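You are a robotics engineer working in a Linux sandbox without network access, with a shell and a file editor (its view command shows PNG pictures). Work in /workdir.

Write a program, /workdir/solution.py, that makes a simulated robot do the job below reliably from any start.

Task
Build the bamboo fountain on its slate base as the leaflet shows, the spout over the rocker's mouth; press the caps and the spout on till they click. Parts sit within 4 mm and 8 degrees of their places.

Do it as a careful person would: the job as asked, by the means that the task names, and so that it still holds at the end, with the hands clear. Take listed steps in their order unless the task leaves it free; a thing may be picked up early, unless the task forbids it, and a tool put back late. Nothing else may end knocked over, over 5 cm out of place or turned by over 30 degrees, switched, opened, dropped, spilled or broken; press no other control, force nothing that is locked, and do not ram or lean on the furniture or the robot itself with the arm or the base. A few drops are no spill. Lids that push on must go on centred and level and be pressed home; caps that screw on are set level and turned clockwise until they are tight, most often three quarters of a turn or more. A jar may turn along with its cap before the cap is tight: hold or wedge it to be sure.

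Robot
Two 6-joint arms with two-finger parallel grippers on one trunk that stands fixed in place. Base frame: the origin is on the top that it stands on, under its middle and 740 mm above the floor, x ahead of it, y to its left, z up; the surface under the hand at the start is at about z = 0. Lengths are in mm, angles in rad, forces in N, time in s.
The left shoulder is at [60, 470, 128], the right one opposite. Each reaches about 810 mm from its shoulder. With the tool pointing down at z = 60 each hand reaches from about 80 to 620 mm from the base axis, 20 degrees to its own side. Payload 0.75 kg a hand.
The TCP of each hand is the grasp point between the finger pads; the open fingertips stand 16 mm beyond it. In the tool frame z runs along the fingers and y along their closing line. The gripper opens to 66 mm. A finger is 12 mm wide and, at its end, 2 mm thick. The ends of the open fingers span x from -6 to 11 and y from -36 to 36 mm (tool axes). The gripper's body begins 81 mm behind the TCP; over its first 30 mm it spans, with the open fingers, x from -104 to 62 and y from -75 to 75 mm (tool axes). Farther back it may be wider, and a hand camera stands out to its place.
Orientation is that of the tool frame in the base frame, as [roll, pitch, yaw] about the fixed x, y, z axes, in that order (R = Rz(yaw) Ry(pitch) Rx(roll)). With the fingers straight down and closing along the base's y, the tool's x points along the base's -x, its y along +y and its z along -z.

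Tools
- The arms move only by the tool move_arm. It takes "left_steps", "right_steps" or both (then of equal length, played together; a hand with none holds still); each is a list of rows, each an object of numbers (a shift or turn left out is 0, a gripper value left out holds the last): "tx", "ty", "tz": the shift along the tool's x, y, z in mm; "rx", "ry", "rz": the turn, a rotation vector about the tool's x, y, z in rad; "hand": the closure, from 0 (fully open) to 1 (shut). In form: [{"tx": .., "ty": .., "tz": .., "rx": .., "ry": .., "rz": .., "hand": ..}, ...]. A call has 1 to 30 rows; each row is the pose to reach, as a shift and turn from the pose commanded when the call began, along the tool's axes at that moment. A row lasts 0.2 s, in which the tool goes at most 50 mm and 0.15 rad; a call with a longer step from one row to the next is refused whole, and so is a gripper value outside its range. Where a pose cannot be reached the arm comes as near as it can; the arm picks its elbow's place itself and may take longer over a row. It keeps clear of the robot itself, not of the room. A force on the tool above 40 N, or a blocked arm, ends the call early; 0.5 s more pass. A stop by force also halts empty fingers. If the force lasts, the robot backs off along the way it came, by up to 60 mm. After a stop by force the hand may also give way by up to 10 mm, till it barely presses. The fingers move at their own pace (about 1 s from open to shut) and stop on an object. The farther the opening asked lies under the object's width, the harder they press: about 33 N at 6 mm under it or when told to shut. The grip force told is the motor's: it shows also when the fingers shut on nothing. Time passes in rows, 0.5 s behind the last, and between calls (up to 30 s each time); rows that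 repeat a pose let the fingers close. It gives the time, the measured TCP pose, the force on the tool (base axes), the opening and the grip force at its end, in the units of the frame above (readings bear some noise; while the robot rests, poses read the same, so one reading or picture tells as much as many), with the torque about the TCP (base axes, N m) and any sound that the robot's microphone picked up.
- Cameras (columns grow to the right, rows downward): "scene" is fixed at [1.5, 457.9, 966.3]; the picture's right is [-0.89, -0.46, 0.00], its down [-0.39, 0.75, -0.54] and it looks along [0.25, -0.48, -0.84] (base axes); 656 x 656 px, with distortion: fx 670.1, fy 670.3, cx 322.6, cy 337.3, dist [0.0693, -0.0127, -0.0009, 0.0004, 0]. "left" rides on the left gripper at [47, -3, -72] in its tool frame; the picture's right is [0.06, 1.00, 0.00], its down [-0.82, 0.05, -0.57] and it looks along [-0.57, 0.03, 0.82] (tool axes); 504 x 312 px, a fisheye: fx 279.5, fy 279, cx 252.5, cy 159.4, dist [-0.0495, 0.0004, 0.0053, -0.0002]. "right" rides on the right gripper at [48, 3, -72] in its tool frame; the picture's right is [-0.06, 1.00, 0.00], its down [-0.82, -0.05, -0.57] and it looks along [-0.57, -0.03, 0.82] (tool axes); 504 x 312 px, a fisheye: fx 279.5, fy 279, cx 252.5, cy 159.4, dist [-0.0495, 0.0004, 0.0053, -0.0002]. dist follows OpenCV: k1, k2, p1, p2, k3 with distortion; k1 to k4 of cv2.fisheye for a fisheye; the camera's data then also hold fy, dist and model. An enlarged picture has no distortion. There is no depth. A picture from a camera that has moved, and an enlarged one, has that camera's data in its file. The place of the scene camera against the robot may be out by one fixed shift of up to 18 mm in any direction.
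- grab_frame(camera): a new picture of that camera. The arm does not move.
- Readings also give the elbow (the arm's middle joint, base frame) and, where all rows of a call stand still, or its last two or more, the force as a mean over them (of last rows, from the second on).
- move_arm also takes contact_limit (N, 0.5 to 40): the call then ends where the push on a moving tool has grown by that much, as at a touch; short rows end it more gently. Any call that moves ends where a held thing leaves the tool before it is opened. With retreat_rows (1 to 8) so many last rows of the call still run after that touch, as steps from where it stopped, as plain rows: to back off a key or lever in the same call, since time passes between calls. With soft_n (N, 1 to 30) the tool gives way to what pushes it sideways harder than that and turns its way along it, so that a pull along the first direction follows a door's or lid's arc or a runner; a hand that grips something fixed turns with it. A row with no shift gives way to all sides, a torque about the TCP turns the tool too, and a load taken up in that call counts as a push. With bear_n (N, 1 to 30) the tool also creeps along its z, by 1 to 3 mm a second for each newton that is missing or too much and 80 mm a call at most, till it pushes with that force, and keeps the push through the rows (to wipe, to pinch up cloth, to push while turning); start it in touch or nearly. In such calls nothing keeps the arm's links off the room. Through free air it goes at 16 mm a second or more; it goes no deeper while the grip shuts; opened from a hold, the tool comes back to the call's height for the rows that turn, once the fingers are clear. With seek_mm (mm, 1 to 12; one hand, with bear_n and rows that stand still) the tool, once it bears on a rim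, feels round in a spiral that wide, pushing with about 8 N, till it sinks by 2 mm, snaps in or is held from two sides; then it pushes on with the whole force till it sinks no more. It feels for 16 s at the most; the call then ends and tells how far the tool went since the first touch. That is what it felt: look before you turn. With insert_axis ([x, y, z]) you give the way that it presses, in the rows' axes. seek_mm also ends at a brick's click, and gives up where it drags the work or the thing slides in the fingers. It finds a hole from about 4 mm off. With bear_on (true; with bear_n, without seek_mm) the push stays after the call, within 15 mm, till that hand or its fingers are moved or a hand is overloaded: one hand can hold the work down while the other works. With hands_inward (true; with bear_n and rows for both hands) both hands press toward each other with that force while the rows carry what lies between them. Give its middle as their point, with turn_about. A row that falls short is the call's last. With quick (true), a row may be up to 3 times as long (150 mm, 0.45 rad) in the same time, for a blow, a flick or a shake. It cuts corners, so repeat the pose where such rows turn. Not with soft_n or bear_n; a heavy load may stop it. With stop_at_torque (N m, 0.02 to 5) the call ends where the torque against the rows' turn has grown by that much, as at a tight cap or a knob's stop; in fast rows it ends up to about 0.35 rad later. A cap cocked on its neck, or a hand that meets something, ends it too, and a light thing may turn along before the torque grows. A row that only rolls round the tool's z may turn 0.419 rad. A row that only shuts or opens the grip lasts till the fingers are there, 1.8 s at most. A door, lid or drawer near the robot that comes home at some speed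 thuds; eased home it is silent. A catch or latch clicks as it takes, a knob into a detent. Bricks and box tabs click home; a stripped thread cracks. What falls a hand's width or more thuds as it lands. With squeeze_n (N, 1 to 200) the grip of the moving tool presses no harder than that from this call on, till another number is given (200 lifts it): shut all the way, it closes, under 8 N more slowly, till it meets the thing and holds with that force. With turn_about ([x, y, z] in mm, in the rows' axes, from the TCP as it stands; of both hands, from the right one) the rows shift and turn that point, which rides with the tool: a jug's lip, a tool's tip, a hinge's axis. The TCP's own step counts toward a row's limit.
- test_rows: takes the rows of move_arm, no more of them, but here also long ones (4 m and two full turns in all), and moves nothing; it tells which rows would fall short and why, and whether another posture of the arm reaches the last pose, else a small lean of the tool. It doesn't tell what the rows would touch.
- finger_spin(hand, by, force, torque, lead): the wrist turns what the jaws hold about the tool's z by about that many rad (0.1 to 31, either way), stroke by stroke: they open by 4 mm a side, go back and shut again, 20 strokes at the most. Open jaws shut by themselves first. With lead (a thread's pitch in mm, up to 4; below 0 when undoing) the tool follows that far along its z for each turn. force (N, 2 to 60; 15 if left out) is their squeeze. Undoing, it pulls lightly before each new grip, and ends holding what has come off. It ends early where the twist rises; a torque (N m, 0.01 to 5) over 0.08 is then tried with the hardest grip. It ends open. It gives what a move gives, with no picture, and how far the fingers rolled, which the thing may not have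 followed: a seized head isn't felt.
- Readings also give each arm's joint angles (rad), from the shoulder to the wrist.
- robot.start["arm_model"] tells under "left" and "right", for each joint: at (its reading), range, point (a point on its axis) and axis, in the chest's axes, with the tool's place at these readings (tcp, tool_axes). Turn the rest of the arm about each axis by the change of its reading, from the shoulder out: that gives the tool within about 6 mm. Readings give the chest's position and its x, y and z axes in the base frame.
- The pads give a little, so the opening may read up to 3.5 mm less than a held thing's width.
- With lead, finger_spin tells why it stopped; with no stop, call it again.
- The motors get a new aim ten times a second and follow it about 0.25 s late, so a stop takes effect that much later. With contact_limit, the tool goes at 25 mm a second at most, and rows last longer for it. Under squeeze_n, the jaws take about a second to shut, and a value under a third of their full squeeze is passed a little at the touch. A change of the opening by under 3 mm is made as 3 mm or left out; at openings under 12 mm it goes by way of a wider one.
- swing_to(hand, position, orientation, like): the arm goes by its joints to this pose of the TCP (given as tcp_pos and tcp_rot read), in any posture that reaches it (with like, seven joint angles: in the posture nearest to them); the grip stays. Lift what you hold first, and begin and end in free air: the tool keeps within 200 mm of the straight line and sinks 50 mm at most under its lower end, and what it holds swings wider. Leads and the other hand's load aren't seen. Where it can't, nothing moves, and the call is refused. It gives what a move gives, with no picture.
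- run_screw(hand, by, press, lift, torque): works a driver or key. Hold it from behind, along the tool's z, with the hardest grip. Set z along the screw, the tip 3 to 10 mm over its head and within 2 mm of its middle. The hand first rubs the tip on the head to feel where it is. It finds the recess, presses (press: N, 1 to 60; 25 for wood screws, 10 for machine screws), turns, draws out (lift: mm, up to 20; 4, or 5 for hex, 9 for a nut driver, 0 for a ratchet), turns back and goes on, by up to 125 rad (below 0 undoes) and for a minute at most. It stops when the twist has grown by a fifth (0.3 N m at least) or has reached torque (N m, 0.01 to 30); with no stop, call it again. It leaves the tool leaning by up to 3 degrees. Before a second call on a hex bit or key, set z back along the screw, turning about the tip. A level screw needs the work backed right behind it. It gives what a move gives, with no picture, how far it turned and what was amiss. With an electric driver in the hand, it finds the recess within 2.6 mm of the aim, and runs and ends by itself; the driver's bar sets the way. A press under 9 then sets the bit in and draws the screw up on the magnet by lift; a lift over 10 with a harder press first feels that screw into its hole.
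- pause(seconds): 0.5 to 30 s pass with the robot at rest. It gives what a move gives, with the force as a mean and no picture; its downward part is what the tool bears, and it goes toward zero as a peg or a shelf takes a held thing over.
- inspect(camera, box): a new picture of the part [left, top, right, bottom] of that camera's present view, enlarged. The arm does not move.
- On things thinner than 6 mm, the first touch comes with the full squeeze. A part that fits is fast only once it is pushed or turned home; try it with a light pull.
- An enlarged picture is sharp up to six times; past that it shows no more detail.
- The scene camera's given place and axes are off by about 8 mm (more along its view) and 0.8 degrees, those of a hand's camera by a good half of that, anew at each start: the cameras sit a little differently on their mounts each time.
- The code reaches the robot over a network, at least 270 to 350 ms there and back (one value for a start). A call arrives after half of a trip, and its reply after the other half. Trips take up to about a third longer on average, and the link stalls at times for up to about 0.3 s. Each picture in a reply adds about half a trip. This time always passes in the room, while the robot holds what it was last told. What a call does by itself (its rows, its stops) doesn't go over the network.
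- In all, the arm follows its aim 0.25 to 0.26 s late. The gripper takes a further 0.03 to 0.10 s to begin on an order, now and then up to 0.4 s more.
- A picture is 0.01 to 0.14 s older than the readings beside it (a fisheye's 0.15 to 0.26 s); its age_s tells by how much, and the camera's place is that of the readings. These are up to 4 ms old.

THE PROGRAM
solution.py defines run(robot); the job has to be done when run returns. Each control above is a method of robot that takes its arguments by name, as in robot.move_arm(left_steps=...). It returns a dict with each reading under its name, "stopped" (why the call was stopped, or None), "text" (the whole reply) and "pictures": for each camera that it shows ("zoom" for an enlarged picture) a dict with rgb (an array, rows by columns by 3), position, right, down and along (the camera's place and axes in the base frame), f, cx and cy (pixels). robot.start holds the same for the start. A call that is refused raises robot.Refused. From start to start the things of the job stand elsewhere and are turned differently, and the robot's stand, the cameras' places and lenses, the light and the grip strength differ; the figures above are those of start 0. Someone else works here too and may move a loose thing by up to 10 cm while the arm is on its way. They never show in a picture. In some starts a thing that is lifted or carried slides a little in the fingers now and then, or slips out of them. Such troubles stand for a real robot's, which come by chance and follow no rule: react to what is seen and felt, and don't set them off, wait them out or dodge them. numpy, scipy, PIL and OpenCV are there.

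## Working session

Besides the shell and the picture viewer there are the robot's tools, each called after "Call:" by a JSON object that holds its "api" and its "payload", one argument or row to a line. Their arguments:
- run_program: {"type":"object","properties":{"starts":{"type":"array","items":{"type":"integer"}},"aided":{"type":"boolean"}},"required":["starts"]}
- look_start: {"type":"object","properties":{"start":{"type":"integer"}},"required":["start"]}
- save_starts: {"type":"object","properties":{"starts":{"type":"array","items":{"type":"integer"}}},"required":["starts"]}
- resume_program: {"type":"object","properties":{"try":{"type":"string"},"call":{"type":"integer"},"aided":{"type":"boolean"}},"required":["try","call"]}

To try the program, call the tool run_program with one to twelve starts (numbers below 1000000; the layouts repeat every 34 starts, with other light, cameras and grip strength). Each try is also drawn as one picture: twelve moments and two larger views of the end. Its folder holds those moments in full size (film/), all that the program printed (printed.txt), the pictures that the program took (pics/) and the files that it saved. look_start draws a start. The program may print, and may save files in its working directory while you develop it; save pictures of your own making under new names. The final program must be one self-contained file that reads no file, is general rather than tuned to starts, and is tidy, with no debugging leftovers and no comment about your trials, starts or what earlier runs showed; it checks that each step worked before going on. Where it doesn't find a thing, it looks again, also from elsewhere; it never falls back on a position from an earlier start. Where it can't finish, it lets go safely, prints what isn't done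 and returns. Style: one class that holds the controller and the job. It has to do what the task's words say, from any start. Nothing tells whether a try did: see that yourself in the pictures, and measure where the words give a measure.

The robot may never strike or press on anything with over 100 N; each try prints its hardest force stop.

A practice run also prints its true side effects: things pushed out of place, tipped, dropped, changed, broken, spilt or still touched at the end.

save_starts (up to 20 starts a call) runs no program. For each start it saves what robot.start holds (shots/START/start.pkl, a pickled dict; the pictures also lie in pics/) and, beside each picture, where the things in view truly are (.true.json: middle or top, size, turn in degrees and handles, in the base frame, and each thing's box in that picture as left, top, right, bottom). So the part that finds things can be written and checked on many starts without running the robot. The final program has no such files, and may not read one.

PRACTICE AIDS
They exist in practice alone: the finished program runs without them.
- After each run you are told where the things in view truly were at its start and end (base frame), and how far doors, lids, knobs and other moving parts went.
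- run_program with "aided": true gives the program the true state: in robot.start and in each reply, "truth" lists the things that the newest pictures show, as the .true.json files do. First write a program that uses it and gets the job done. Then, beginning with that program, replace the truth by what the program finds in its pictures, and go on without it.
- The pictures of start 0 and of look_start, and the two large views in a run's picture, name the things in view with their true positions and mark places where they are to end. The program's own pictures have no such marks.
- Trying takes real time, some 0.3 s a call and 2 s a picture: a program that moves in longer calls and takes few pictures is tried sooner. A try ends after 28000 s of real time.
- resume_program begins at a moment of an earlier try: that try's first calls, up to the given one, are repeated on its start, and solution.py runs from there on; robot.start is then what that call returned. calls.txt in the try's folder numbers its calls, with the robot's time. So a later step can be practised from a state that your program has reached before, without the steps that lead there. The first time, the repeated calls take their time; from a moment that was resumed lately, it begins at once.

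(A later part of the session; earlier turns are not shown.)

```bash
cd /workdir && ls && wc -l src/*.py
```

```text
build.py
dev
pics
runs
shots
solution.py
src
start0
tmp
  199 src/a_kin.py
  115 src/b_solid.py
  191 src/c_parts.py
  243 src/d_vision.py
  218 src/e_arm.py
  191 src/f_look.py
  208 src/g_find.py
   98 src/h_plan.py
  324 src/i_job.py
   57 src/y_dev.py
    4 src/z_run.py
 1848 total
```

```bash
cd /workdir && cat src/a_kin.py src/b_solid.py
```

```text
import itertools
from types import SimpleNamespace as Bag

import cv2
import numpy as np
from scipy.spatial import ConvexHull

# ---------------------------------------------------------------- rigid motions

X, Y, Z = np.eye(3)


def unit(v):
    return np.asarray(v, float) / max(np.linalg.norm(v), 1e-12)


def rot(vector):
    """Rotation matrix of a rotation vector."""
    return cv2.Rodrigues(np.asarray(vector, float))[0]


def rotvec(R):
    """Rotation vector of a rotation matrix."""
    s = 0.5 * np.array([R[2, 1] - R[1, 2], R[0, 2] - R[2, 0], R[1, 0] - R[0, 1]])
    sine, cosine = np.linalg.norm(s), (R[0, 0] + R[1, 1] + R[2, 2] - 1) / 2
    if cosine < -0.99:
        return cv2.Rodrigues(np.ascontiguousarray(R[:3, :3]))[0].ravel()
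    return s if sine < 1e-9 else s * np.arctan2(sine, cosine) / sine


def pose(p=(0, 0, 0), R=None):
    T = np.eye(4)
    T[:3, 3] = p
    if R is not None:
        T[:3, :3] = R
    return T


def inv(T):
    return pose(-T[:3, :3].T @ T[:3, 3], T[:3, :3].T)


def apply(T, points):
    return np.asarray(points, float) @ T[:3, :3].T + T[:3, 3]


def twist(v):
    """Pose of a shift v[:3] and a turn v[3:]."""
    return pose(v[:3], rot(v[3:]))


def untwist(T):
    return np.concatenate([T[:3, 3], rotvec(T)])


def raised(T, height):
    return pose(height * Z) @ T


def nudged(T, v, about):
    """A pose after a shift v[:3] and a turn v[3:] about a point, in the outer frame."""
    return pose(about) @ twist(v) @ pose(-about) @ T


def spin(angle):
    return pose(R=rot(angle * Z))


def angle_between(a, b):
    return np.arccos(np.clip(unit(a) @ unit(b), -1, 1))


def camera_pose(picture):
    u, _, v = np.linalg.svd(np.array([picture["right"], picture["down"], picture["along"]]).T)
    return pose(picture["position"], u @ v)


# ---------------------------------------------------------------- the arms

UPPER_ARM, UPPER_BEND = np.hypot(60, 300), np.arctan2(60, 300)
FOREARM, HAND, SPAN = 300.0, 199.7, 66.0
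PAD, TIP = np.array([3.5, 0, 9]), np.array([4.2, 0, 16])
FLANGE = np.array([[0.0, 0, 1], [0, 1, 0], [-1, 0, 0]])
JOINT_LOW = np.array([-2.6, -1.1, 0.42, -2.0, 0.2, -2.95])
JOINT_HIGH = np.array([2.6, 1.16, 2.85, 2.0, 2.1, 2.95])
STICTION = np.array([5, 11, 9, 3, 3, 5]) * 1e-3  # rad by which a joint trails its command
SAG = np.array([0, 2.9, 2.0, 20, 13, 0]) * 1e-3  # rad per N m of the arm's weight
GIVE = np.array([14, 3.3, 3.3, 30, 14, 50]) * 1e-3  # rad per N m of load


def chain(shoulder, q):
    """Poses of the upper arm, the forearm and the tool at the joint angles q, with the joints' axes and pivots."""
    waist = rot(q[0] * Z)
    upper = waist @ rot(q[1] * Y)
    elbow = shoulder + upper @ [60, 0, 300]
    lower = waist @ rot((q[1] + q[2] - np.pi / 2) * Y)
    fore = lower @ rot(q[3] * X)
    wrist = elbow + FOREARM * fore[:, 0]
    hand = fore @ rot(q[4] * Y) @ rot(q[5] * X)
    return Bag(upper=pose(shoulder, upper), lower=pose(elbow, lower), tool=pose(wrist + HAND * hand[:, 0], hand @ FLANGE),
               axes=np.array([Z, waist[:, 1], waist[:, 1], fore[:, 0], fore[:, 1], hand[:, 0]]),
               pivots=np.array([shoulder, shoulder, elbow, wrist, wrist, wrist]))


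def forward(shoulder, q):
    return chain(shoulder, q).tool


def backward(shoulder, T):
    """Joint angles (elbow up, wrist bent forward) for one or many tool poses; NaN out of reach."""
    w = T[..., :3, 3] - HAND * T[..., :3, 2] - shoulder
    cosine = ((w ** 2).sum(-1) - UPPER_ARM ** 2 - FOREARM ** 2) / (2 * UPPER_ARM * FOREARM)
    bend = np.arccos(np.where(np.abs(cosine) < 1, cosine, np.nan))
    inner = np.arctan2(FOREARM * np.sin(bend), UPPER_ARM + FOREARM * np.cos(bend))
    q0 = np.arctan2(w[..., 1], w[..., 0])
    q1 = np.arctan2(np.hypot(w[..., 0], w[..., 1]), w[..., 2]) - inner - UPPER_BEND
    q2 = bend + UPPER_BEND
    along = np.stack([np.cos(q0) * np.sin(q1 + q2), np.sin(q0) * np.sin(q1 + q2), np.cos(q1 + q2)], -1)
    across = np.stack([-np.sin(q0), np.cos(q0), 0 * q0], -1)
    M = np.stack([along, across, np.cross(along, across)], -2) @ T[..., :3, :3] @ FLANGE.T
    return np.stack([q0, q1, q2, np.arctan2(M[..., 1, 0], -M[..., 2, 0]),
                     np.arccos(np.clip(M[..., 0, 0], -1, 1)), np.arctan2(M[..., 0, 1], M[..., 0, 2])], -1)


def within_limits(q, slack=0.0):
    return ((q > JOINT_LOW - slack) & (q < JOINT_HIGH + slack)).all(-1)


def awkwardness(q):
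    """Cost of a posture: it grows toward the joints' limits and is infinite beyond them."""
    room = np.minimum(q - JOINT_LOW, JOINT_HIGH - q)
    cost = (np.maximum(1 - room / 0.25, 0) ** 2).sum(-1) + 0.12 * q[..., 3] ** 2 + 0.02 * q[..., 5] ** 2
    return np.where(within_limits(q), cost, np.inf)


def torques(links, point, force):
    """Joint torques, in N m, of a force that acts at a point."""
    return (links.axes * np.cross(point - links.pivots, force)).sum(1) * 1e-3


def weight_torques(q):
    links = chain(np.zeros(3), q)
    elbow, wrist = links.pivots[2:4]
    masses = ((0.8, 0.7 * elbow, 2), (0.75, 0.4 * elbow + 0.6 * wrist, 3), (0.85, apply(links.tool, [-8, 0, 70 - HAND]), 6))
    levers = links.axes[:, 1::-1] * [1, -1]
    return sum(9.81e-3 * mass * (levers * (point - links.pivots)[:, :2]).sum(1) * (np.arange(6) < joints)
               for mass, point, joints in masses)


# An arm's errors: joint offsets, joint flex, the stand's shift and tilt, the camera's shift and turn.
ARM_ERRORS = np.hstack([[0.045] * 6, [0.001, 0.004, 0.005, 0.015, 0.015, 0.001], [25, 25, 2], [0.005] * 2, [4, 4, 7], [0.01] * 3])
CAMERA_SEAT = np.array([48.0, 0, -72])
GAZE = 0.45  # rad from the fingers' line to the middle of what the hand camera sees past them


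def stand(shoulder, errors):
    return pose(shoulder) @ twist(np.append(errors[12:17], 0))


def bending(q, errors):
    return errors[:6] + errors[6:12] * weight_torques(q)


def true_tool(shoulder, q, errors):
    return stand(shoulder, errors) @ forward(np.zeros(3), q + bending(q, errors))


def true_camera(tool, lens, errors):
    return tool @ nudged(lens, errors[17:], CAMERA_SEAT)


def derivative(function, x, scales):
    """Rates at which a pose, in its own frame, changes with each of its parameters."""
    undo = inv(function(x))
    return np.array([untwist(undo @ function(x + h * e)) / h for h, e in zip(1e-3 * scales, np.eye(len(x)))]).T


def stride(a, b):
    """Length of a move between two postures, in mm of the tool's travel or its like in turning."""
    change = untwist(inv(forward(np.zeros(3), a)) @ forward(np.zeros(3), b))
    return max(np.linalg.norm(change[:3]), 300 * np.linalg.norm(change[3:]), 200 * np.abs(b - a).max())


def subdivided(path, step):
    postures = [path[0]]
    for a, b in zip(path, path[1:]):
        postures += list(np.linspace(a, b, int(stride(a, b) / step) + 2)[1:])
    return np.array(postures)


def paced(path, pace):
    """Postures along a path, one for each row, that ease in and out and lie at most pace apart."""
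    postures = subdivided(path, 15)
    lengths = np.cumsum([0] + [stride(a, b) + 1e-6 for a, b in zip(postures, postures[1:])])
    for count in itertools.count(1):
        speeds = np.minimum(np.minimum(np.arange(count) + 1, np.arange(count, 0, -1)), 3) / 3
        if speeds.sum() * pace >= lengths[-1]:
            stops = np.cumsum(speeds) / speeds.sum() * lengths[-1]
            return np.array([np.interp(stops, lengths, joint) for joint in postures.T]).T


# ---------------------------------------------------------------- shapes

def circle(radius, z=0.0, x=0.0, y=0.0, count=40):
    a = np.arange(count) * 2 * np.pi / count
    return np.stack([x + radius * np.cos(a), y + radius * np.sin(a), np.full(count, float(z))], 1)


def oblong(length, width, z, x=0.0, y=0.0):
    return np.array([[x + i * length / 2, y + j * width / 2, z] for i, j in ((1, 1), (-1, 1), (-1, -1), (1, -1))])


def lathe(*profile):
    """Corner points of a convex body of revolution, from its (radius, height) pairs."""
    return np.vstack([circle(r, z) for r, z in profile])


def block(xs, ys, zs):
    return np.array(list(itertools.product(xs, ys, zs)), float)


def cut(points, normal, through):
    """Corner points of what is left of a convex body behind a plane."""
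    side = (points - through) @ unit(normal)
    faces = ConvexHull(points).simplices
    a, b = faces.ravel(), np.roll(faces, 1, 1).ravel()
    crossing = side[a] * side[b] < 0
    a, b = a[crossing], b[crossing]
    share = (side[a] / (side[a] - side[b]))[:, None]
    return np.vstack([points[side <= 0], points[a] + share * (points[b] - points[a])])


def bounded(points, **fields):
    centre = (points.max(0) + points.min(0)) / 2
    return Bag(points=points, centre=centre, half=points.max(0) - centre,
               radius=np.linalg.norm(points - centre, axis=1).max(), **fields)


def shape(bodies, marks=(), colour=None, spacing=2.0):
    """A union of convex bodies, with sampled edges. A mark is a closed line on a face and its normal."""
    solids, edges = [], []
    for index, points in enumerate(bodies):
        hull = ConvexHull(points)
        normals = hull.equations[:, :3]
        for face, others in enumerate(hull.neighbors):
            for corner, other in enumerate(others):
                cosine = normals[face] @ normals[other]
                if other > face and cosine < 0.99999:
                    a, b = points[np.delete(hull.simplices[face], corner)]
                    edges.append((a, b, normals[face], normals[other], cosine < 0.4, index))
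        solids.append(bounded(points[hull.vertices], planes=np.unique(hull.equations.round(4), axis=0),
                              faces=points[hull.simplices]))
    for line, normal in marks:
        edges += [(a, b, normal, normal, True, -1) for a, b in zip(line, np.roll(line, -1, 0))]
    samples = []
    for a, b, n1, n2, sharp, index in edges:
        length = np.linalg.norm(b - a)
        count = max(1, round(length / spacing))
        samples += [(a + (b - a) * (k + 0.5) / count, (b - a) / max(length, 1e-9), n1, n2, sharp, index, length / count)
                    for k in range(count)]
    fields = dict(zip(("at", "along", "n1", "n2", "sharp", "owner", "length"), map(np.array, zip(*samples))))
    form = bounded(np.vstack([solid.points for solid in solids]), solids=solids, colour=colour, **fields)
    scatter = form.centre + form.half * np.random.default_rng(0).uniform(-1, 1, (2500, 3))
    inside = distance(form, scatter, 1.0) < -0.6
    form.filling, form.volume = scatter[inside][:300], inside.mean() * 8 * form.half.prod()
    return form


def distance(form, points, limit):
    """How far points in a shape's frame lie outside it at least, up to a limit."""
    gaps = np.full(len(points), float(limit))
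    for solid in form.solids:
        near = np.flatnonzero((np.abs(points - solid.centre) < solid.half + limit).all(1))
        if len(near):
            gaps[near] = np.minimum(gaps[near], (points[near] @ solid.planes[:, :3].T + solid.planes[:, 3]).max(1))
    return gaps


def skin(form, spacing):
    """Points spread over the surface of a shape, its corners first."""
    points = [form.points]
    for a, b, c in np.vstack([solid.faces for solid in form.solids]):
        count = int(1.5 * max(np.linalg.norm([a - b, b - c, c - a], axis=1)) / spacing) + 1
        i, j = np.triu_indices(count + 1)
        points.append((np.outer(i, a) + np.outer(j - i, b) + np.outer(count - j, c)) / count)
    points = np.vstack(points)
    points = points[distance(form, points, 1.0) > -0.5]
    return points[np.unique(np.floor(points / spacing), axis=0, return_index=True)[1]]


def clearance(points, margins, things, limit):
    """The least gap, up to a limit, between points with margins round them and things given as (shape, pose, margin)."""
    least, reach = limit, limit + np.max(margins)
    low, high = points.min(0), points.max(0)
    for form, T, margin in things:
        centre, half = apply(T, form.centre), np.abs(T[:3, :3]) @ form.half + reach + margin
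        if (centre + half > low).all() and (centre - half < high).all():
            gaps = distance(form, (points - T[:3, 3]) @ T[:3, :3], reach + margin)
            least = min(least, (gaps - margins).min() - margin)
    return least


def pierce(solid, eye, rays, grow=0.0):
    """Where each ray from the eye enters a solid, in ray lengths; infinite where it misses."""
    entry = np.full(len(rays), np.inf)
    to_centre = solid.centre - eye
    miss = to_centre @ to_centre - np.maximum(rays @ to_centre, 0) ** 2 / (rays ** 2).sum(1)
    near = np.flatnonzero(miss < (solid.radius + 2 * abs(grow)) ** 2)
    if len(near):
        slope = rays[near] @ solid.planes[:, :3].T + 1e-12
        t = (grow - solid.planes[:, :3] @ eye - solid.planes[:, 3]) / slope
        first, last = np.where(slope < 0, t, -np.inf).max(1), np.where(slope > 0, t, np.inf).min(1)
        entry[near] = np.where((first < last) & (first > 0), first, np.inf)
    return entry
```

```bash
cd /workdir && cat src/c_parts.py
```

```text
# ---------------------------------------------------------------- the robot's bodies

def loft(*sections):
    """Convex bodies between rectangles, each given as (x range, y range, z)."""
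    rings = [block(xs, ys, [z]) for xs, ys, z in sections]
    return [np.vstack(pair) for pair in zip(rings, rings[1:])]


KNUCKLE = ((-21, 18), (3, 20), -24)
FINGERTIP = shape(loft(((0, 8.5), (0, 1.6), 16), KNUCKLE), spacing=50)
FINGER_ROOT = shape(loft(KNUCKLE, ((-26, 28), (5, 26), -50), ((-26, 28), (-8, 28), -78)), spacing=50)
PALM = shape([block((-20, 26), (-76, 76), (-100, -76)), block((-45, 25), (-40, 40), (-145, -100)),
              block((-110, -45), (-24, 24), (-142, -95)), block((26, 63), (-14, 14), (-100, -74))], spacing=50)
WRIST = shape([block((-42, 25), (-35, 35), (-222, -145))], spacing=50)
UPPER_LINK = shape([block((-22, 22), (-22, 22), (0, 300)), block((-25, 25), (-48, 48), (-25, 70)),
                    block((-25, 85), (-48, 48), (250, 325))], spacing=50)
LOWER_LINK = shape([block((-22, 75), (-52, 52), (-22, 22)), block((75, 200), (-24, 24), (-24, 24)),
                    block((165, 300), (-34, 34), (-34, 34))], spacing=50)
PLINTH = shape([lathe((104, 0), (104, 14)), lathe((70, 0), (62, 80)), lathe((55, 80), (55, 150)),
                block((-205, -60), (-55, 55), (0, 45))], spacing=50)
MAST = shape([lathe((58, 0), (58, 50), (35, 110)), np.vstack([circle(32, 60), circle(32, 580, -170)]),
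              block((-210, -70), (-75, 75), (580, 760))], spacing=50)
SLAB_OF_ROOM = shape([block((-2000, 2000), (-2000, 2000), (-500, 0))], spacing=4000)
UPPER_BEADS = np.array([[0, 0, 130, 32], [0, 0, 180, 32], [0, 0, 230, 32], [10, 0, 285, 55], [60, 0, 300, 55]], float)
LOWER_BEADS = np.array([[x, 0, 0, 55 if x < 80 else 40] for x in range(40, 301, 26)], float)
FINGER_SKIN = np.vstack([skin(FINGERTIP, 4), skin(FINGER_ROOT, 11)])
PALM_SKIN = skin(PALM, 15)


def finger_poses(opening):
    right = pose(opening / 2 * Y)
    return right, np.diag([1, -1, 1, 1]) @ right


def hand_points(opening):
    """Points on the gripper in the tool frame, and the margin that each needs."""
    points = np.vstack([apply(T, FINGER_SKIN) for T in finger_poses(opening)] + [PALM_SKIN])
    return points, np.interp(points[:, 2], [-100, -24, 16], [7, 3, 1.5])


# ---------------------------------------------------------------- the fountain's parts

SLAB = 22.0
CANE_HOLES = [(40 + 26 * k, 62) for k in range(4)]
HOLDER_HOLES = [(u, v) for u in (-69, -23, 23, 69) for v in (-35, 35)]
CANE_FOOT = 6.0
MORTISES = [(5, 36), (5, -36)]
ROD, ROD_TOP = (-66, 56), 159
BOWL_RECESS, STONE_RECESS = (-78, 0), (102.4, 0)
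ON_SIDE, UPSIDE_DOWN = rot(np.pi / 2 * Y), rot(np.pi * X)


def resting(form, R):
    """The pose of a shape turned by R, with its middle over the origin and its lowest point at height zero."""
    return pose([*-(R @ form.centre)[:2], -(form.points @ R[2]).min()], R)


def kind(name, form, turns, grips=(), rests=(), tumbles=(), axis=Z):
    """A kind of thing. It looks the same after each of so many turns about its z (0: any turn).

    grips are (pad point, width, closing line or None for any line across the axis, cost);
    rests are the attitudes in which it may be put down, tumbles those in which it may also be found."""
    return Bag(name=name, form=form, turns=turns, grips=grips, axis=axis, skin=skin(form, max(6, form.radius / 10)),
               rests=[resting(form, R) for R in rests], tumbles=[resting(form, R) for R in tumbles])


def cane_kind(name, length):
    form = shape([lathe((4.2, 0), (5.9, 3), (5.9, length - 3), (4.2, length)), lathe((8.45, 39), (8.45, 41))], colour="bamboo")
    lying = rot((np.pi / 2 + (-0.07 if length < 80 else 2.5 / (length - 44))) * Y)
    return kind(name, form, 0, [((length - 14) * Z, 12, None, 0)], [lying], [np.eye(3)])


def post_kind():
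    prong = cut(cut(lathe((14, 84), (14, 100), (12.4, 103)), -X, 3.6 * X), [-1, 0, 0.5], [3.6, 0, 97])
    tenon = np.vstack([oblong(14.2, 6.2, 0), oblong(18, 10, 3), oblong(18, 10, 16)])
    form = shape([tenon, lathe((14, 15), (14, 84)), prong, prong * [-1, 1, 1]], colour="bamboo")
    rolled = [ON_SIDE @ rot(k * np.pi / 4 * Z) for k in (2, 0, 1, 3)]
    return kind("post", form, 2, [(72 * Z, 28, None, 0), (50 * Z, 28, None, 0.4)], rolled[:1], rolled[1:] + [np.eye(3)])


def rocker_kind():
    across = rot(np.pi / 2 * X).T
    tube = cut(lathe((15, -79), (15, 104)) @ ON_SIDE.T, [-1, 0, 1.355], [-63.6, 0, 0])
    form = shape([tube, lathe((2.8, -47), (2.8, 47)) @ across, lathe((5.7, -19.3), (5.7, 19.3)) @ across], colour="bamboo")
    grips = [(np.array([x, 0, 1]), 30, Y, cost) for x, cost in ((32, 0), (48, 0.4), (-30, 0.8))]
    return kind("rocker", form, 1, grips, [np.eye(3)], [UPSIDE_DOWN], X)


def spout_kind():
    nozzle = lathe((6.45, 0), (6.45, 54)) @ rot((np.pi / 2 + 0.215) * X).T + 27.7 * Z
    form = shape([lathe((14.8, 0), (14.8, 40), (14, 41), (8, 42.5), (2, 43)), nozzle], [(circle(8.2), -Z)], "bamboo")
    grips = [(26 * Z, 30, X, 0), (38 * Z, 30, None, 0.6), (40.5 * Z, 30, None, 0.8), (8 * Z, 30, None, 1.0)]
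    lying = [rot(0.16 * X) @ rot(side * np.pi / 2 * Y) for side in (-1, 1)]
    return kind("spout", form, 1, grips, [np.eye(3)] + lying, [UPSIDE_DOWN])


def round_kind(name, bodies, hole, colour, grips, tumbles):
    top = np.vstack(bodies)[:, 2].max()
    form = shape(bodies, [(circle(hole, top), Z)] if hole else (), colour)
    return kind(name, form, 0, [(z * Z, width, None, cost) for z, width, cost in grips], [np.eye(3)], tumbles)


CANES = [cane_kind(name, length) for name, length in
         (("longest cane", 120), ("long cane", 102), ("medium cane", 84), ("short cane", 66))]
POST, ROCKER, SPOUT = post_kind(), rocker_kind(), spout_kind()
COLUMN = round_kind("column", [lathe((14.9, 0), (14.9, 100))], 8.7, "bamboo", [(86, 30, 0), (60, 30, 0.3)], [ON_SIDE])
COLLAR = round_kind("collar", [lathe((17.7, 0), (17.7, 12.7))], 7.7, "cord", [(10, 35, 0), (12, 35, 0.5)], [ON_SIDE])
CAP = round_kind("cap", [lathe((17.8, 0), (17.8, 18.3), (15, 21.2))], 0, "wood", [(12, 36, 0)], [ON_SIDE])
BOWL = round_kind("bowl", [lathe((17, 0), (18.4, 2), (18.4, 9)), lathe((18.4, 8.9), (27.9, 15.6), (27.9, 30))],
                  24.4, "glaze", [(23, 56, 0)], [UPSIDE_DOWN])
STONE = round_kind("stone", [lathe((19.4, 0), (19.5, 20), (17.8, 27), (15.2, 32), (8, 36))],
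                   0, "stone", [(19, 39, 0)], [])
RAIL = kind("rail", shape([block((-54, 54), (-12, 12), (0, 12))],
                          [(circle(7.06, z, x), up) for x in (-39, -13, 13, 39) for z, up in ((12, Z), (0, -Z))], "wood"),
            2, [(np.array([x, 0, z]), 24, Y, abs(x) / 60 + (z - 10) / 4) for x in (0, -26, 26) for z in (10, 12)], [np.eye(3)], [rot(np.pi / 2 * X)], X)
BASE = kind("slate base", shape(
    [block((-140, 140), (-80, 80), (0, SLAB)), lathe((5, SLAB - 1), (5, ROD_TOP - 3), (3.3, ROD_TOP)) + [*ROD, 0]],
    [(circle(6.3, SLAB, *hole), Z) for hole in CANE_HOLES] + [(oblong(18.9, 10.9, SLAB, *hole), Z) for hole in MORTISES]
    + [(circle(18.8, SLAB, *BOWL_RECESS), Z), (circle(20.8, SLAB, *STONE_RECESS), Z)], "slate", 2.5), 1, rests=[np.eye(3)])
HOLDER = kind("holder", shape([block((-95, 95), (-55, 55), (0, SLAB))], colour="wood", spacing=3), 2, rests=[np.eye(3)])
LEAFLET = kind("leaflet", shape([np.vstack([block((0, 193), (-210, 210), [0]), block([146], (-210, 210), [269])])],
                                colour="paper", spacing=8), 1, rests=[np.eye(3)])


def offset(kind, T, U):
    """Distance of the middles and angle between two poses of a kind of thing, its symmetry allowed for."""
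    shift = np.linalg.norm(apply(T, kind.form.centre) - apply(U, kind.form.centre))
    if not kind.turns:
        return shift, angle_between(T[:3, 2], U[:3, 2])
    return shift, min(np.linalg.norm(rotvec(inv(T) @ U @ spin(2 * np.pi * k / kind.turns))) for k in range(kind.turns))


def alike(kind, T, U, shift, angle):
    return (np.array(offset(kind, T, U)) < [shift, angle]).all()


def step(kind, place, height, entry, pitch=0.0, clicks=False):
    """A part's seat in the base's frame; it begins to engage so far above it."""
    return Bag(kind=kind, seat=pose([*place, height], rot(pitch * Y)), entry=entry, clicks=clicks, part=None, setbacks=0)


def leaflet_steps():
    """The leaflet's steps in their order."""
    return [*(step(cane, hole, CANE_FOOT, SLAB - CANE_FOOT) for cane, hole in zip(CANES[::-1], CANE_HOLES[::-1])),
            step(RAIL, np.mean(CANE_HOLES, 0), CANE_FOOT + 41, 79),
            step(COLUMN, ROD, SLAB, ROD_TOP - SLAB),
            step(COLLAR, ROD, SLAB + 100, ROD_TOP - SLAB - 100),
            step(STONE, STONE_RECESS, SLAB - 7, 7),
            step(BOWL, BOWL_RECESS, SLAB - 7, 7),
            *(step(POST, mortise, SLAB - 15, 15) for mortise in MORTISES),
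            step(ROCKER, np.mean(MORTISES, 0), 94, 19, pitch=0.25),
            *(step(CAP, mortise, 102, 8, clicks=True) for mortise in MORTISES),
            step(SPOUT, ROD, 134.7, ROD_TOP - 134.7, clicks=True)]


# ---------------------------------------------------------------- grips

STANDOFF = 70


def backed(tool, distance):
    return tool @ pose(-distance * Z)


def variants(kind, T):
    """The poses in which a kind of thing looks as it does at T."""
    if not kind.turns and abs(T[2, 2]) < 0.9:
        T = T @ spin(np.arctan2(T[2, 1], T[2, 0]))
    count = kind.turns or 24
    return np.array([T @ spin(2 * np.pi * k / count) for k in range(count)])


def grasps(kind, T):
    """Ways to hold a thing that lies at T: the tool's pose in its frame, the width between the pads, and a cost."""
    found = []
    for point, width, fixed_line, cost in kind.grips:
        lines = [fixed_line] if fixed_line is not None else [Y] if not kind.turns else [X, Y]
        level_line = unit(np.cross(T[2, :3], kind.axis))
        if fixed_line is None and kind.turns and abs(T[2, 2]) < 0.7 and np.abs(level_line).max() < 0.995:
            lines.append(level_line)
        for line, sign, angle in itertools.product(lines, (1, -1), np.radians(range(-165, 181, 15))):
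            along = -rot(angle * line) @ Z
            R = np.column_stack([np.cross(sign * line, along), sign * line, along])
            tool = pose(point - R @ PAD, R)
            gaps = [distance(kind.form, apply(backed(tool, back), hand_points(width + extra)[0]), 5).min() - room
                    for back, extra, room in ((0, 1, 0), (0, 9, 2), (15, 9, 2), (35, 9, 2))]
            if min(gaps) > 0:
                found.append(Bag(tool=tool, width=width, cost=cost + 0.3 * min(angle ** 2, 2.5)))
    return found
```

```bash
cd /workdir && cat src/d_vision.py
```

```text
# ---------------------------------------------------------------- fitting shapes to pictures

# Log red/green, log blue/green and log green against the table's: their means and deviations.
COLOURS = {"table": ((0, 0, -0.1), (0.04, 0.04, 0.4)),
           "bamboo": ((0.335, -0.43, -0.35), (0.06, 0.105, 0.55)),
           "glaze": ((-0.28, 0.185, -0.5), (0.135, 0.06, 0.5)),
           "stone": ((0.18, 0.09, -0.15), (0.04, 0.04, 0.42)),
           "paper": ((0.17, 0.08, 0.0), (0.04, 0.05, 0.3)),
           "cord": ((0.175, 0.13, -1.15), (0.032, 0.036, 0.3)),
           "wood": ((0.385, -0.055, -0.95), (0.08, 0.11, 0.5)),
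           "slate": ((0.11, 0.185, -0.75), (0.04, 0.045, 0.42))}
TONES = np.float32([[0.3, 0.45, 0.25], [1.9, -1.9, 0], [0.8, 0.8, -1.6]])


def tints(rgb):
    logs = np.log(cv2.GaussianBlur(rgb.astype(np.float32), (0, 0), 0.8) + 6)
    return logs @ np.float32([[1, -1, 0], [0, -1, 1], [0, 1, 0]]).T


def colour_map(view, colour):
    """How much each pixel of a view looks like a colour, from 0 to 1."""
    if colour not in view.maps:
        mean, deviation = np.float32(COLOURS[colour])
        misfit = (np.maximum(tints(view.rgb) - view.balance, np.float32([-0.4, -0.6, -1.5])) - mean) ** 2 @ deviation ** -2
        view.maps[colour] = 125 / (125 + misfit * misfit * misfit)
    return view.maps[colour]


def make_view(picture, camera, balance, robot):
    """An enlarged picture with its camera's pose and, in the camera's frame, the robot's bodies.

    Its tones are brightness and two colour channels in linear light; shadows on the table don't show in the latter."""
    light = cv2.GaussianBlur((picture["rgb"] / np.float32(255 * np.exp([balance[0], 0, balance[1]]))) ** 2, (0, 0), 0.8)
    return Bag(rgb=picture["rgb"], tones=light @ TONES.T, f=picture["f"], centre=np.array([picture["cx"], picture["cy"]]) - 0.35,
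               size=np.array(picture["rgb"].shape[1::-1]), camera=camera, balance=balance, maps={},
               robot=[(form, inv(camera) @ T, margin) for form, T, margin in robot])


def project(view, points):
    """Pixels of points given in the camera's frame."""
    return points[..., :2] / np.maximum(points[..., 2:], 1.0) * view.f + view.centre


def hidden(points, eye, things):
    """Which points lie behind one of the things, each given as (shape, pose, margin)."""
    behind = np.zeros(len(points), bool)
    for form, T, margin in things:
        rays, origin = (points - eye) @ T[:3, :3], apply(inv(T), eye)
        to_centre = form.centre - origin
        miss = to_centre @ to_centre - (rays @ to_centre) ** 2 / (rays ** 2).sum(1)
        if (miss < (form.radius + margin) ** 2).any():
            for solid in form.solids:
                behind |= pierce(solid, origin, rays, margin) < 1
    return behind


def outline(view, camera, form, T, things=()):
    """The edge samples of a shape that a view shows."""
    M = inv(camera) @ T
    eye = inv(M)[:3, 3]
    rays = form.at - eye
    f1, f2 = -(rays * form.n1).sum(1), -(rays * form.n2).sum(1)
    rim = (f1 > 0) != (f2 > 0)
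    slant = np.minimum(f1, f2) / np.linalg.norm(rays, axis=1)
    keep = np.flatnonzero(rim | (form.sharp & (slant > 0.12)))
    local = apply(M, form.at[keep])
    pixels = project(view, local)
    keep = keep[(local[:, 2] > 15) & (pixels > 4).all(1) & (pixels < view.size - 5).all(1)]
    covered, backed = np.zeros((2, len(keep)), bool)
    for index, solid in enumerate(form.solids):
        entry = np.where(form.owner[keep] == index, np.inf, pierce(solid, eye, rays[keep], -0.03))
        covered |= entry < 1
        backed |= np.isfinite(entry)
    whole = (~covered).sum()
    covered |= hidden(apply(T, form.at[keep]), camera[:3, 3], things) | hidden(apply(M, form.at[keep]), np.zeros(3), view.robot)
    keep, backed = keep[~covered], backed[~covered]
    at = form.at[keep]
    local = apply(M, at)
    pixels = project(view, local)
    tangent = (project(view, apply(M, at + 0.1 * form.along[keep])) - pixels) * 10
    scale = np.linalg.norm(tangent, axis=1) + 1e-9
    normal = tangent[:, ::-1] * [1, -1] / scale[:, None]
    outward = project(view, apply(M, at + 0.1 * (form.n1[keep] + form.n2[keep]))) - pixels
    normal[(normal * outward).sum(1) < 0] *= -1
    return Bag(at=at, pixels=pixels, normal=normal, outer=rim[keep] & ~backed, mark=form.owner[keep] < 0,
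               span=scale * form.length[keep], zoom=view.f / np.maximum(local[:, 2], 1), index=keep,
               shown=len(keep) / max(whole, 1))


def lookup(image, pixels):
    pixels = pixels.astype(np.float32)
    return cv2.remap(image, pixels[..., 0], pixels[..., 1], cv2.INTER_LINEAR, borderMode=cv2.BORDER_REPLICATE)


def find_edges(view, line, reach, colour):
    """Adds to an outline the picture's edges across each sample: their offsets and strengths."""
    step = max(0.5, reach / 40)
    offsets = np.arange(-reach - 2, reach + 2.01, step)
    across = line.pixels[:, None] + offsets[None, :, None] * line.normal[:, None]
    beside = line.normal[:, None, ::-1] * [1.2, -1.2]
    profile = sum(lookup(view.tones, across + k * beside) for k in (-1, 0, 1)) / 3
    slope = np.linalg.norm(profile[:, 2:] - profile[:, :-2], axis=2) / (2 * step)
    slope = cv2.GaussianBlur(slope, (5, 1), 0.5 / step)
    left, mid, right = slope[:, :-2], slope[:, 1:-1], slope[:, 2:]
    contrast = mid / (profile[:, 2:-2, 0] + 0.01) ** 0.8
    strength = np.where((mid > left) & (mid >= right) & (contrast > 0.03), contrast ** 2 / (contrast ** 2 + 0.08 ** 2), 0)
    if colour:
        likeness = colour_map(view, colour)
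        shift = 2.5 * line.normal[:, None]
        inside, outside = (lookup(likeness, across[:, 2:-2] + k * shift) for k in (-1, 1))
        strength = strength * np.where(line.outer[:, None], (0.15 + 0.85 * inside) * (1 - 0.75 * outside), 0.7)
    place = offsets[2:-2] + step * 0.5 * (left - right) / np.minimum(left - 2 * mid + right, -1e-9)
    best = np.argsort(-strength, axis=1)[:, :4]
    line.strength = np.take_along_axis(strength, best, 1)
    line.offset = np.where(line.strength > 0, np.take_along_axis(place, best, 1), 0)


def fit(pairs, poses, spread, reaches, start=None):
    """Fits parameters so that shapes' edges meet the edges in pictures.

    pairs lists (view, shape, things that may hide it); poses(x) gives a (camera pose, shape pose) for each;
    spread is the prior covariance of x about zero; reaches are the search widths in mm, round by round."""
    prior = np.linalg.inv(spread)
    x = np.zeros(len(prior)) if start is None else np.array(start, float)
    steps = 1e-3 * np.sqrt(np.diag(spread))

    def relative(values):
        return [inv(camera) @ T for camera, T in poses(values)]

    for reach in reaches:
        lines = [outline(view, camera, form, T, things) for (view, form, things), (camera, T) in zip(pairs, poses(x))]
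        undo = [inv(M) for M in relative(x)]
        rates = np.array([[untwist(M @ U) / h for M, U in zip(relative(x + h * e), undo)]
                          for h, e in zip(steps, np.eye(len(x)))])
        for (view, form, _), line in zip(pairs, lines):
            line.match = line.seen = 0.0
            if len(line.at):
                line.reach = np.clip(reach * np.median(line.zoom), 3, 70)
                find_edges(view, line, line.reach, form.colour)
        for width in (0.6, 0.45, 0.35, 0.27, 0.22):
            information, pull = prior.copy(), -prior @ x
            for k, ((view, _, _), line, M) in enumerate(zip(pairs, lines, relative(x))):
                if not len(line.at):
                    continue
                local = apply(M, line.at)
                depth = np.maximum(local[:, 2:], 10)
                gaps = line.offset - ((project(view, local) - line.pixels) * line.normal).sum(1)[:, None]
                blur = max(width * line.reach, 0.7)
                votes = line.strength * np.exp(-0.5 * (gaps / blur) ** 2)
                total = votes.sum(1)
                line.gap = (votes * gaps).sum(1) / (total + 1e-9)
                trust = total / (total + 0.25) * np.where(line.outer | line.mark, 1, 0.3)
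                error = 0.3 ** 2 + (0.15 * line.zoom) ** 2 + (0.25 * blur) ** 2
                line.weight = trust * line.span / np.maximum(12, 8 * line.zoom) / error
                push = np.hstack([line.normal, -(line.normal * local[:, :2]).sum(1)[:, None] / depth]) * view.f / depth
                J = np.hstack([push, np.cross(local, push)]) @ rates[:, k].T
                information += J.T @ (J * line.weight[:, None])
                pull += J.T @ (line.weight * line.gap)
                near = np.abs(gaps) < np.maximum(1.2, 0.6 * line.zoom)[:, None]
                counted = line.span * (line.outer | line.mark)
                line.seen = (counted / line.zoom).sum()
                line.match = counted @ np.minimum((line.strength * near).max(1) / 0.2, 1) / (counted.sum() + 1e-9)
            x += np.linalg.solve(information, pull)
    return Bag(x=x, spread=np.linalg.inv(information), lines=lines, poses=poses(x), strain=np.sqrt(x @ prior @ x))


def spread_of(*deviations):
    return np.diag(np.hstack(deviations).astype(float) ** 2)


def visible(view, camera, points, things):
    """Pixels of points, and which of them the view shows."""
    local = apply(inv(camera), points)
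    pixels = project(view, local)
    shown = (local[:, 2] > 15) & (pixels > 2).all(1) & (pixels < view.size - 3).all(1)
    if shown.any():
        shown[shown] = ~(hidden(points[shown], camera[:3, 3], things) | hidden(local[shown], np.zeros(3), view.robot))
    return pixels, shown


def filled(view, camera, form, T, things):
    """The share of a shape that a view shows, and how much of that has the shape's colour."""
    pixels, shown = visible(view, camera, apply(T, form.filling), things)
    return shown.mean(), lookup(colour_map(view, form.colour), pixels[shown][None]).mean() if shown.any() else 0.0


def on_level(view, pixel, height):
    """The point at a height that a pixel shows, or None."""
    ray = view.camera[:3, :3] @ np.append((pixel - view.centre) / view.f, 1)
    return view.camera[:3, 3] + ray * (height - view.camera[2, 3]) / ray[2] if ray[2] < -0.2 else None


def silhouettes(view, bodies):
    """A mask of bodies whose poses are given in the camera's frame."""
    mask = np.zeros(view.rgb.shape[:2], np.uint8)
    for form, T, _ in bodies:
        for solid in form.solids:
            local = apply(T, solid.points)
            if local[:, 2].min() > 10:
                cv2.fillConvexPoly(mask, cv2.convexHull(project(view, local).round().astype(np.int32)), 1)
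    return cv2.dilate(mask, np.ones((5, 5), np.uint8))


def blobs(view, colour, things):
    """Patches of a colour on the table or a board that no known thing explains, with the picture's votes for that colour."""
    bodies = [(form, inv(view.camera) @ T, margin) for form, T, margin in things]
    boards = silhouettes(view, [body for body in bodies if body[0].colour in ("wood", "slate")])
    votes = 1.6 * colour_map(view, colour) - 0.6
    votes[silhouettes(view, view.robot + [body for body in bodies if body[0].colour in (colour, "paper")]) > 0] = 0
    mask = cv2.morphologyEx((votes > 0).astype(np.uint8), cv2.MORPH_OPEN, np.ones((3, 3), np.uint8))
    _, labels, boxes, middles = cv2.connectedComponentsWithStats(cv2.dilate(mask, np.ones((3, 3), np.uint8)))
    ground = cv2.erode(((colour_map(view, "table") > 0.5) | (boards > 0)).astype(np.uint8), np.ones((5, 5), np.uint8))
    grounded = np.unique(labels[cv2.dilate(ground, np.ones((17, 17), np.uint8)) > 0])
    return [Bag(votes=votes, corner=boxes[k, :2], size=boxes[k, 2:4], area=boxes[k, 4], middle=middles[k]) for k in grounded if k]


def best_cover(view, blob, form, T):
    """Slides a shape's silhouette over a blob; gives the area explained in mm2, its share of the silhouette, and the pose."""
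    middle = apply(T, form.centre)
    centre = apply(inv(view.camera), middle)
    corners = [project(view, apply(inv(view.camera) @ T, solid.points)) for solid in form.solids]
    low, high = np.vstack(corners).min(0), np.vstack(corners).max(0)
    if (high - low).max() > 3 * view.size.max():
        return 0, 0, T
    zoom = view.f / centre[2]
    step = zoom * max(2.5, form.volume ** (1 / 3) / 15)
    low = low - 3 * step
    mask = np.zeros(((high - low)[::-1] / step).astype(int) + 4, np.float32)
    for points in corners:
        cv2.fillConvexPoly(mask, cv2.convexHull(((points - low) / step * 16).astype(np.int32)), 1, shift=4)
    rim = cv2.dilate(mask, np.ones((5, 5), np.uint8)) - mask
    border = np.maximum(np.array(mask.shape[::-1]) - blob.size // step, 0) + 5
    corner = blob.corner - border * step
    votes = cv2.warpAffine(blob.votes, np.float32([[step, 0, corner[0]], [0, step, corner[1]]]),
                           tuple(map(int, blob.size // step + 2 * border)), flags=cv2.WARP_INVERSE_MAP)
    scores = cv2.matchTemplate(np.dstack([votes, np.maximum(votes, 0)]), np.dstack([mask, -rim]), cv2.TM_CCORR)
    _, score, _, place = cv2.minMaxLoc(scores)
    spot = on_level(view, project(view, centre) + corner + step * np.array(place) - low, middle[2])
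    if spot is None:
        return 0, 0, T
    return score * (step / zoom) ** 2, score / mask.sum(), pose(spot - middle) @ T
```

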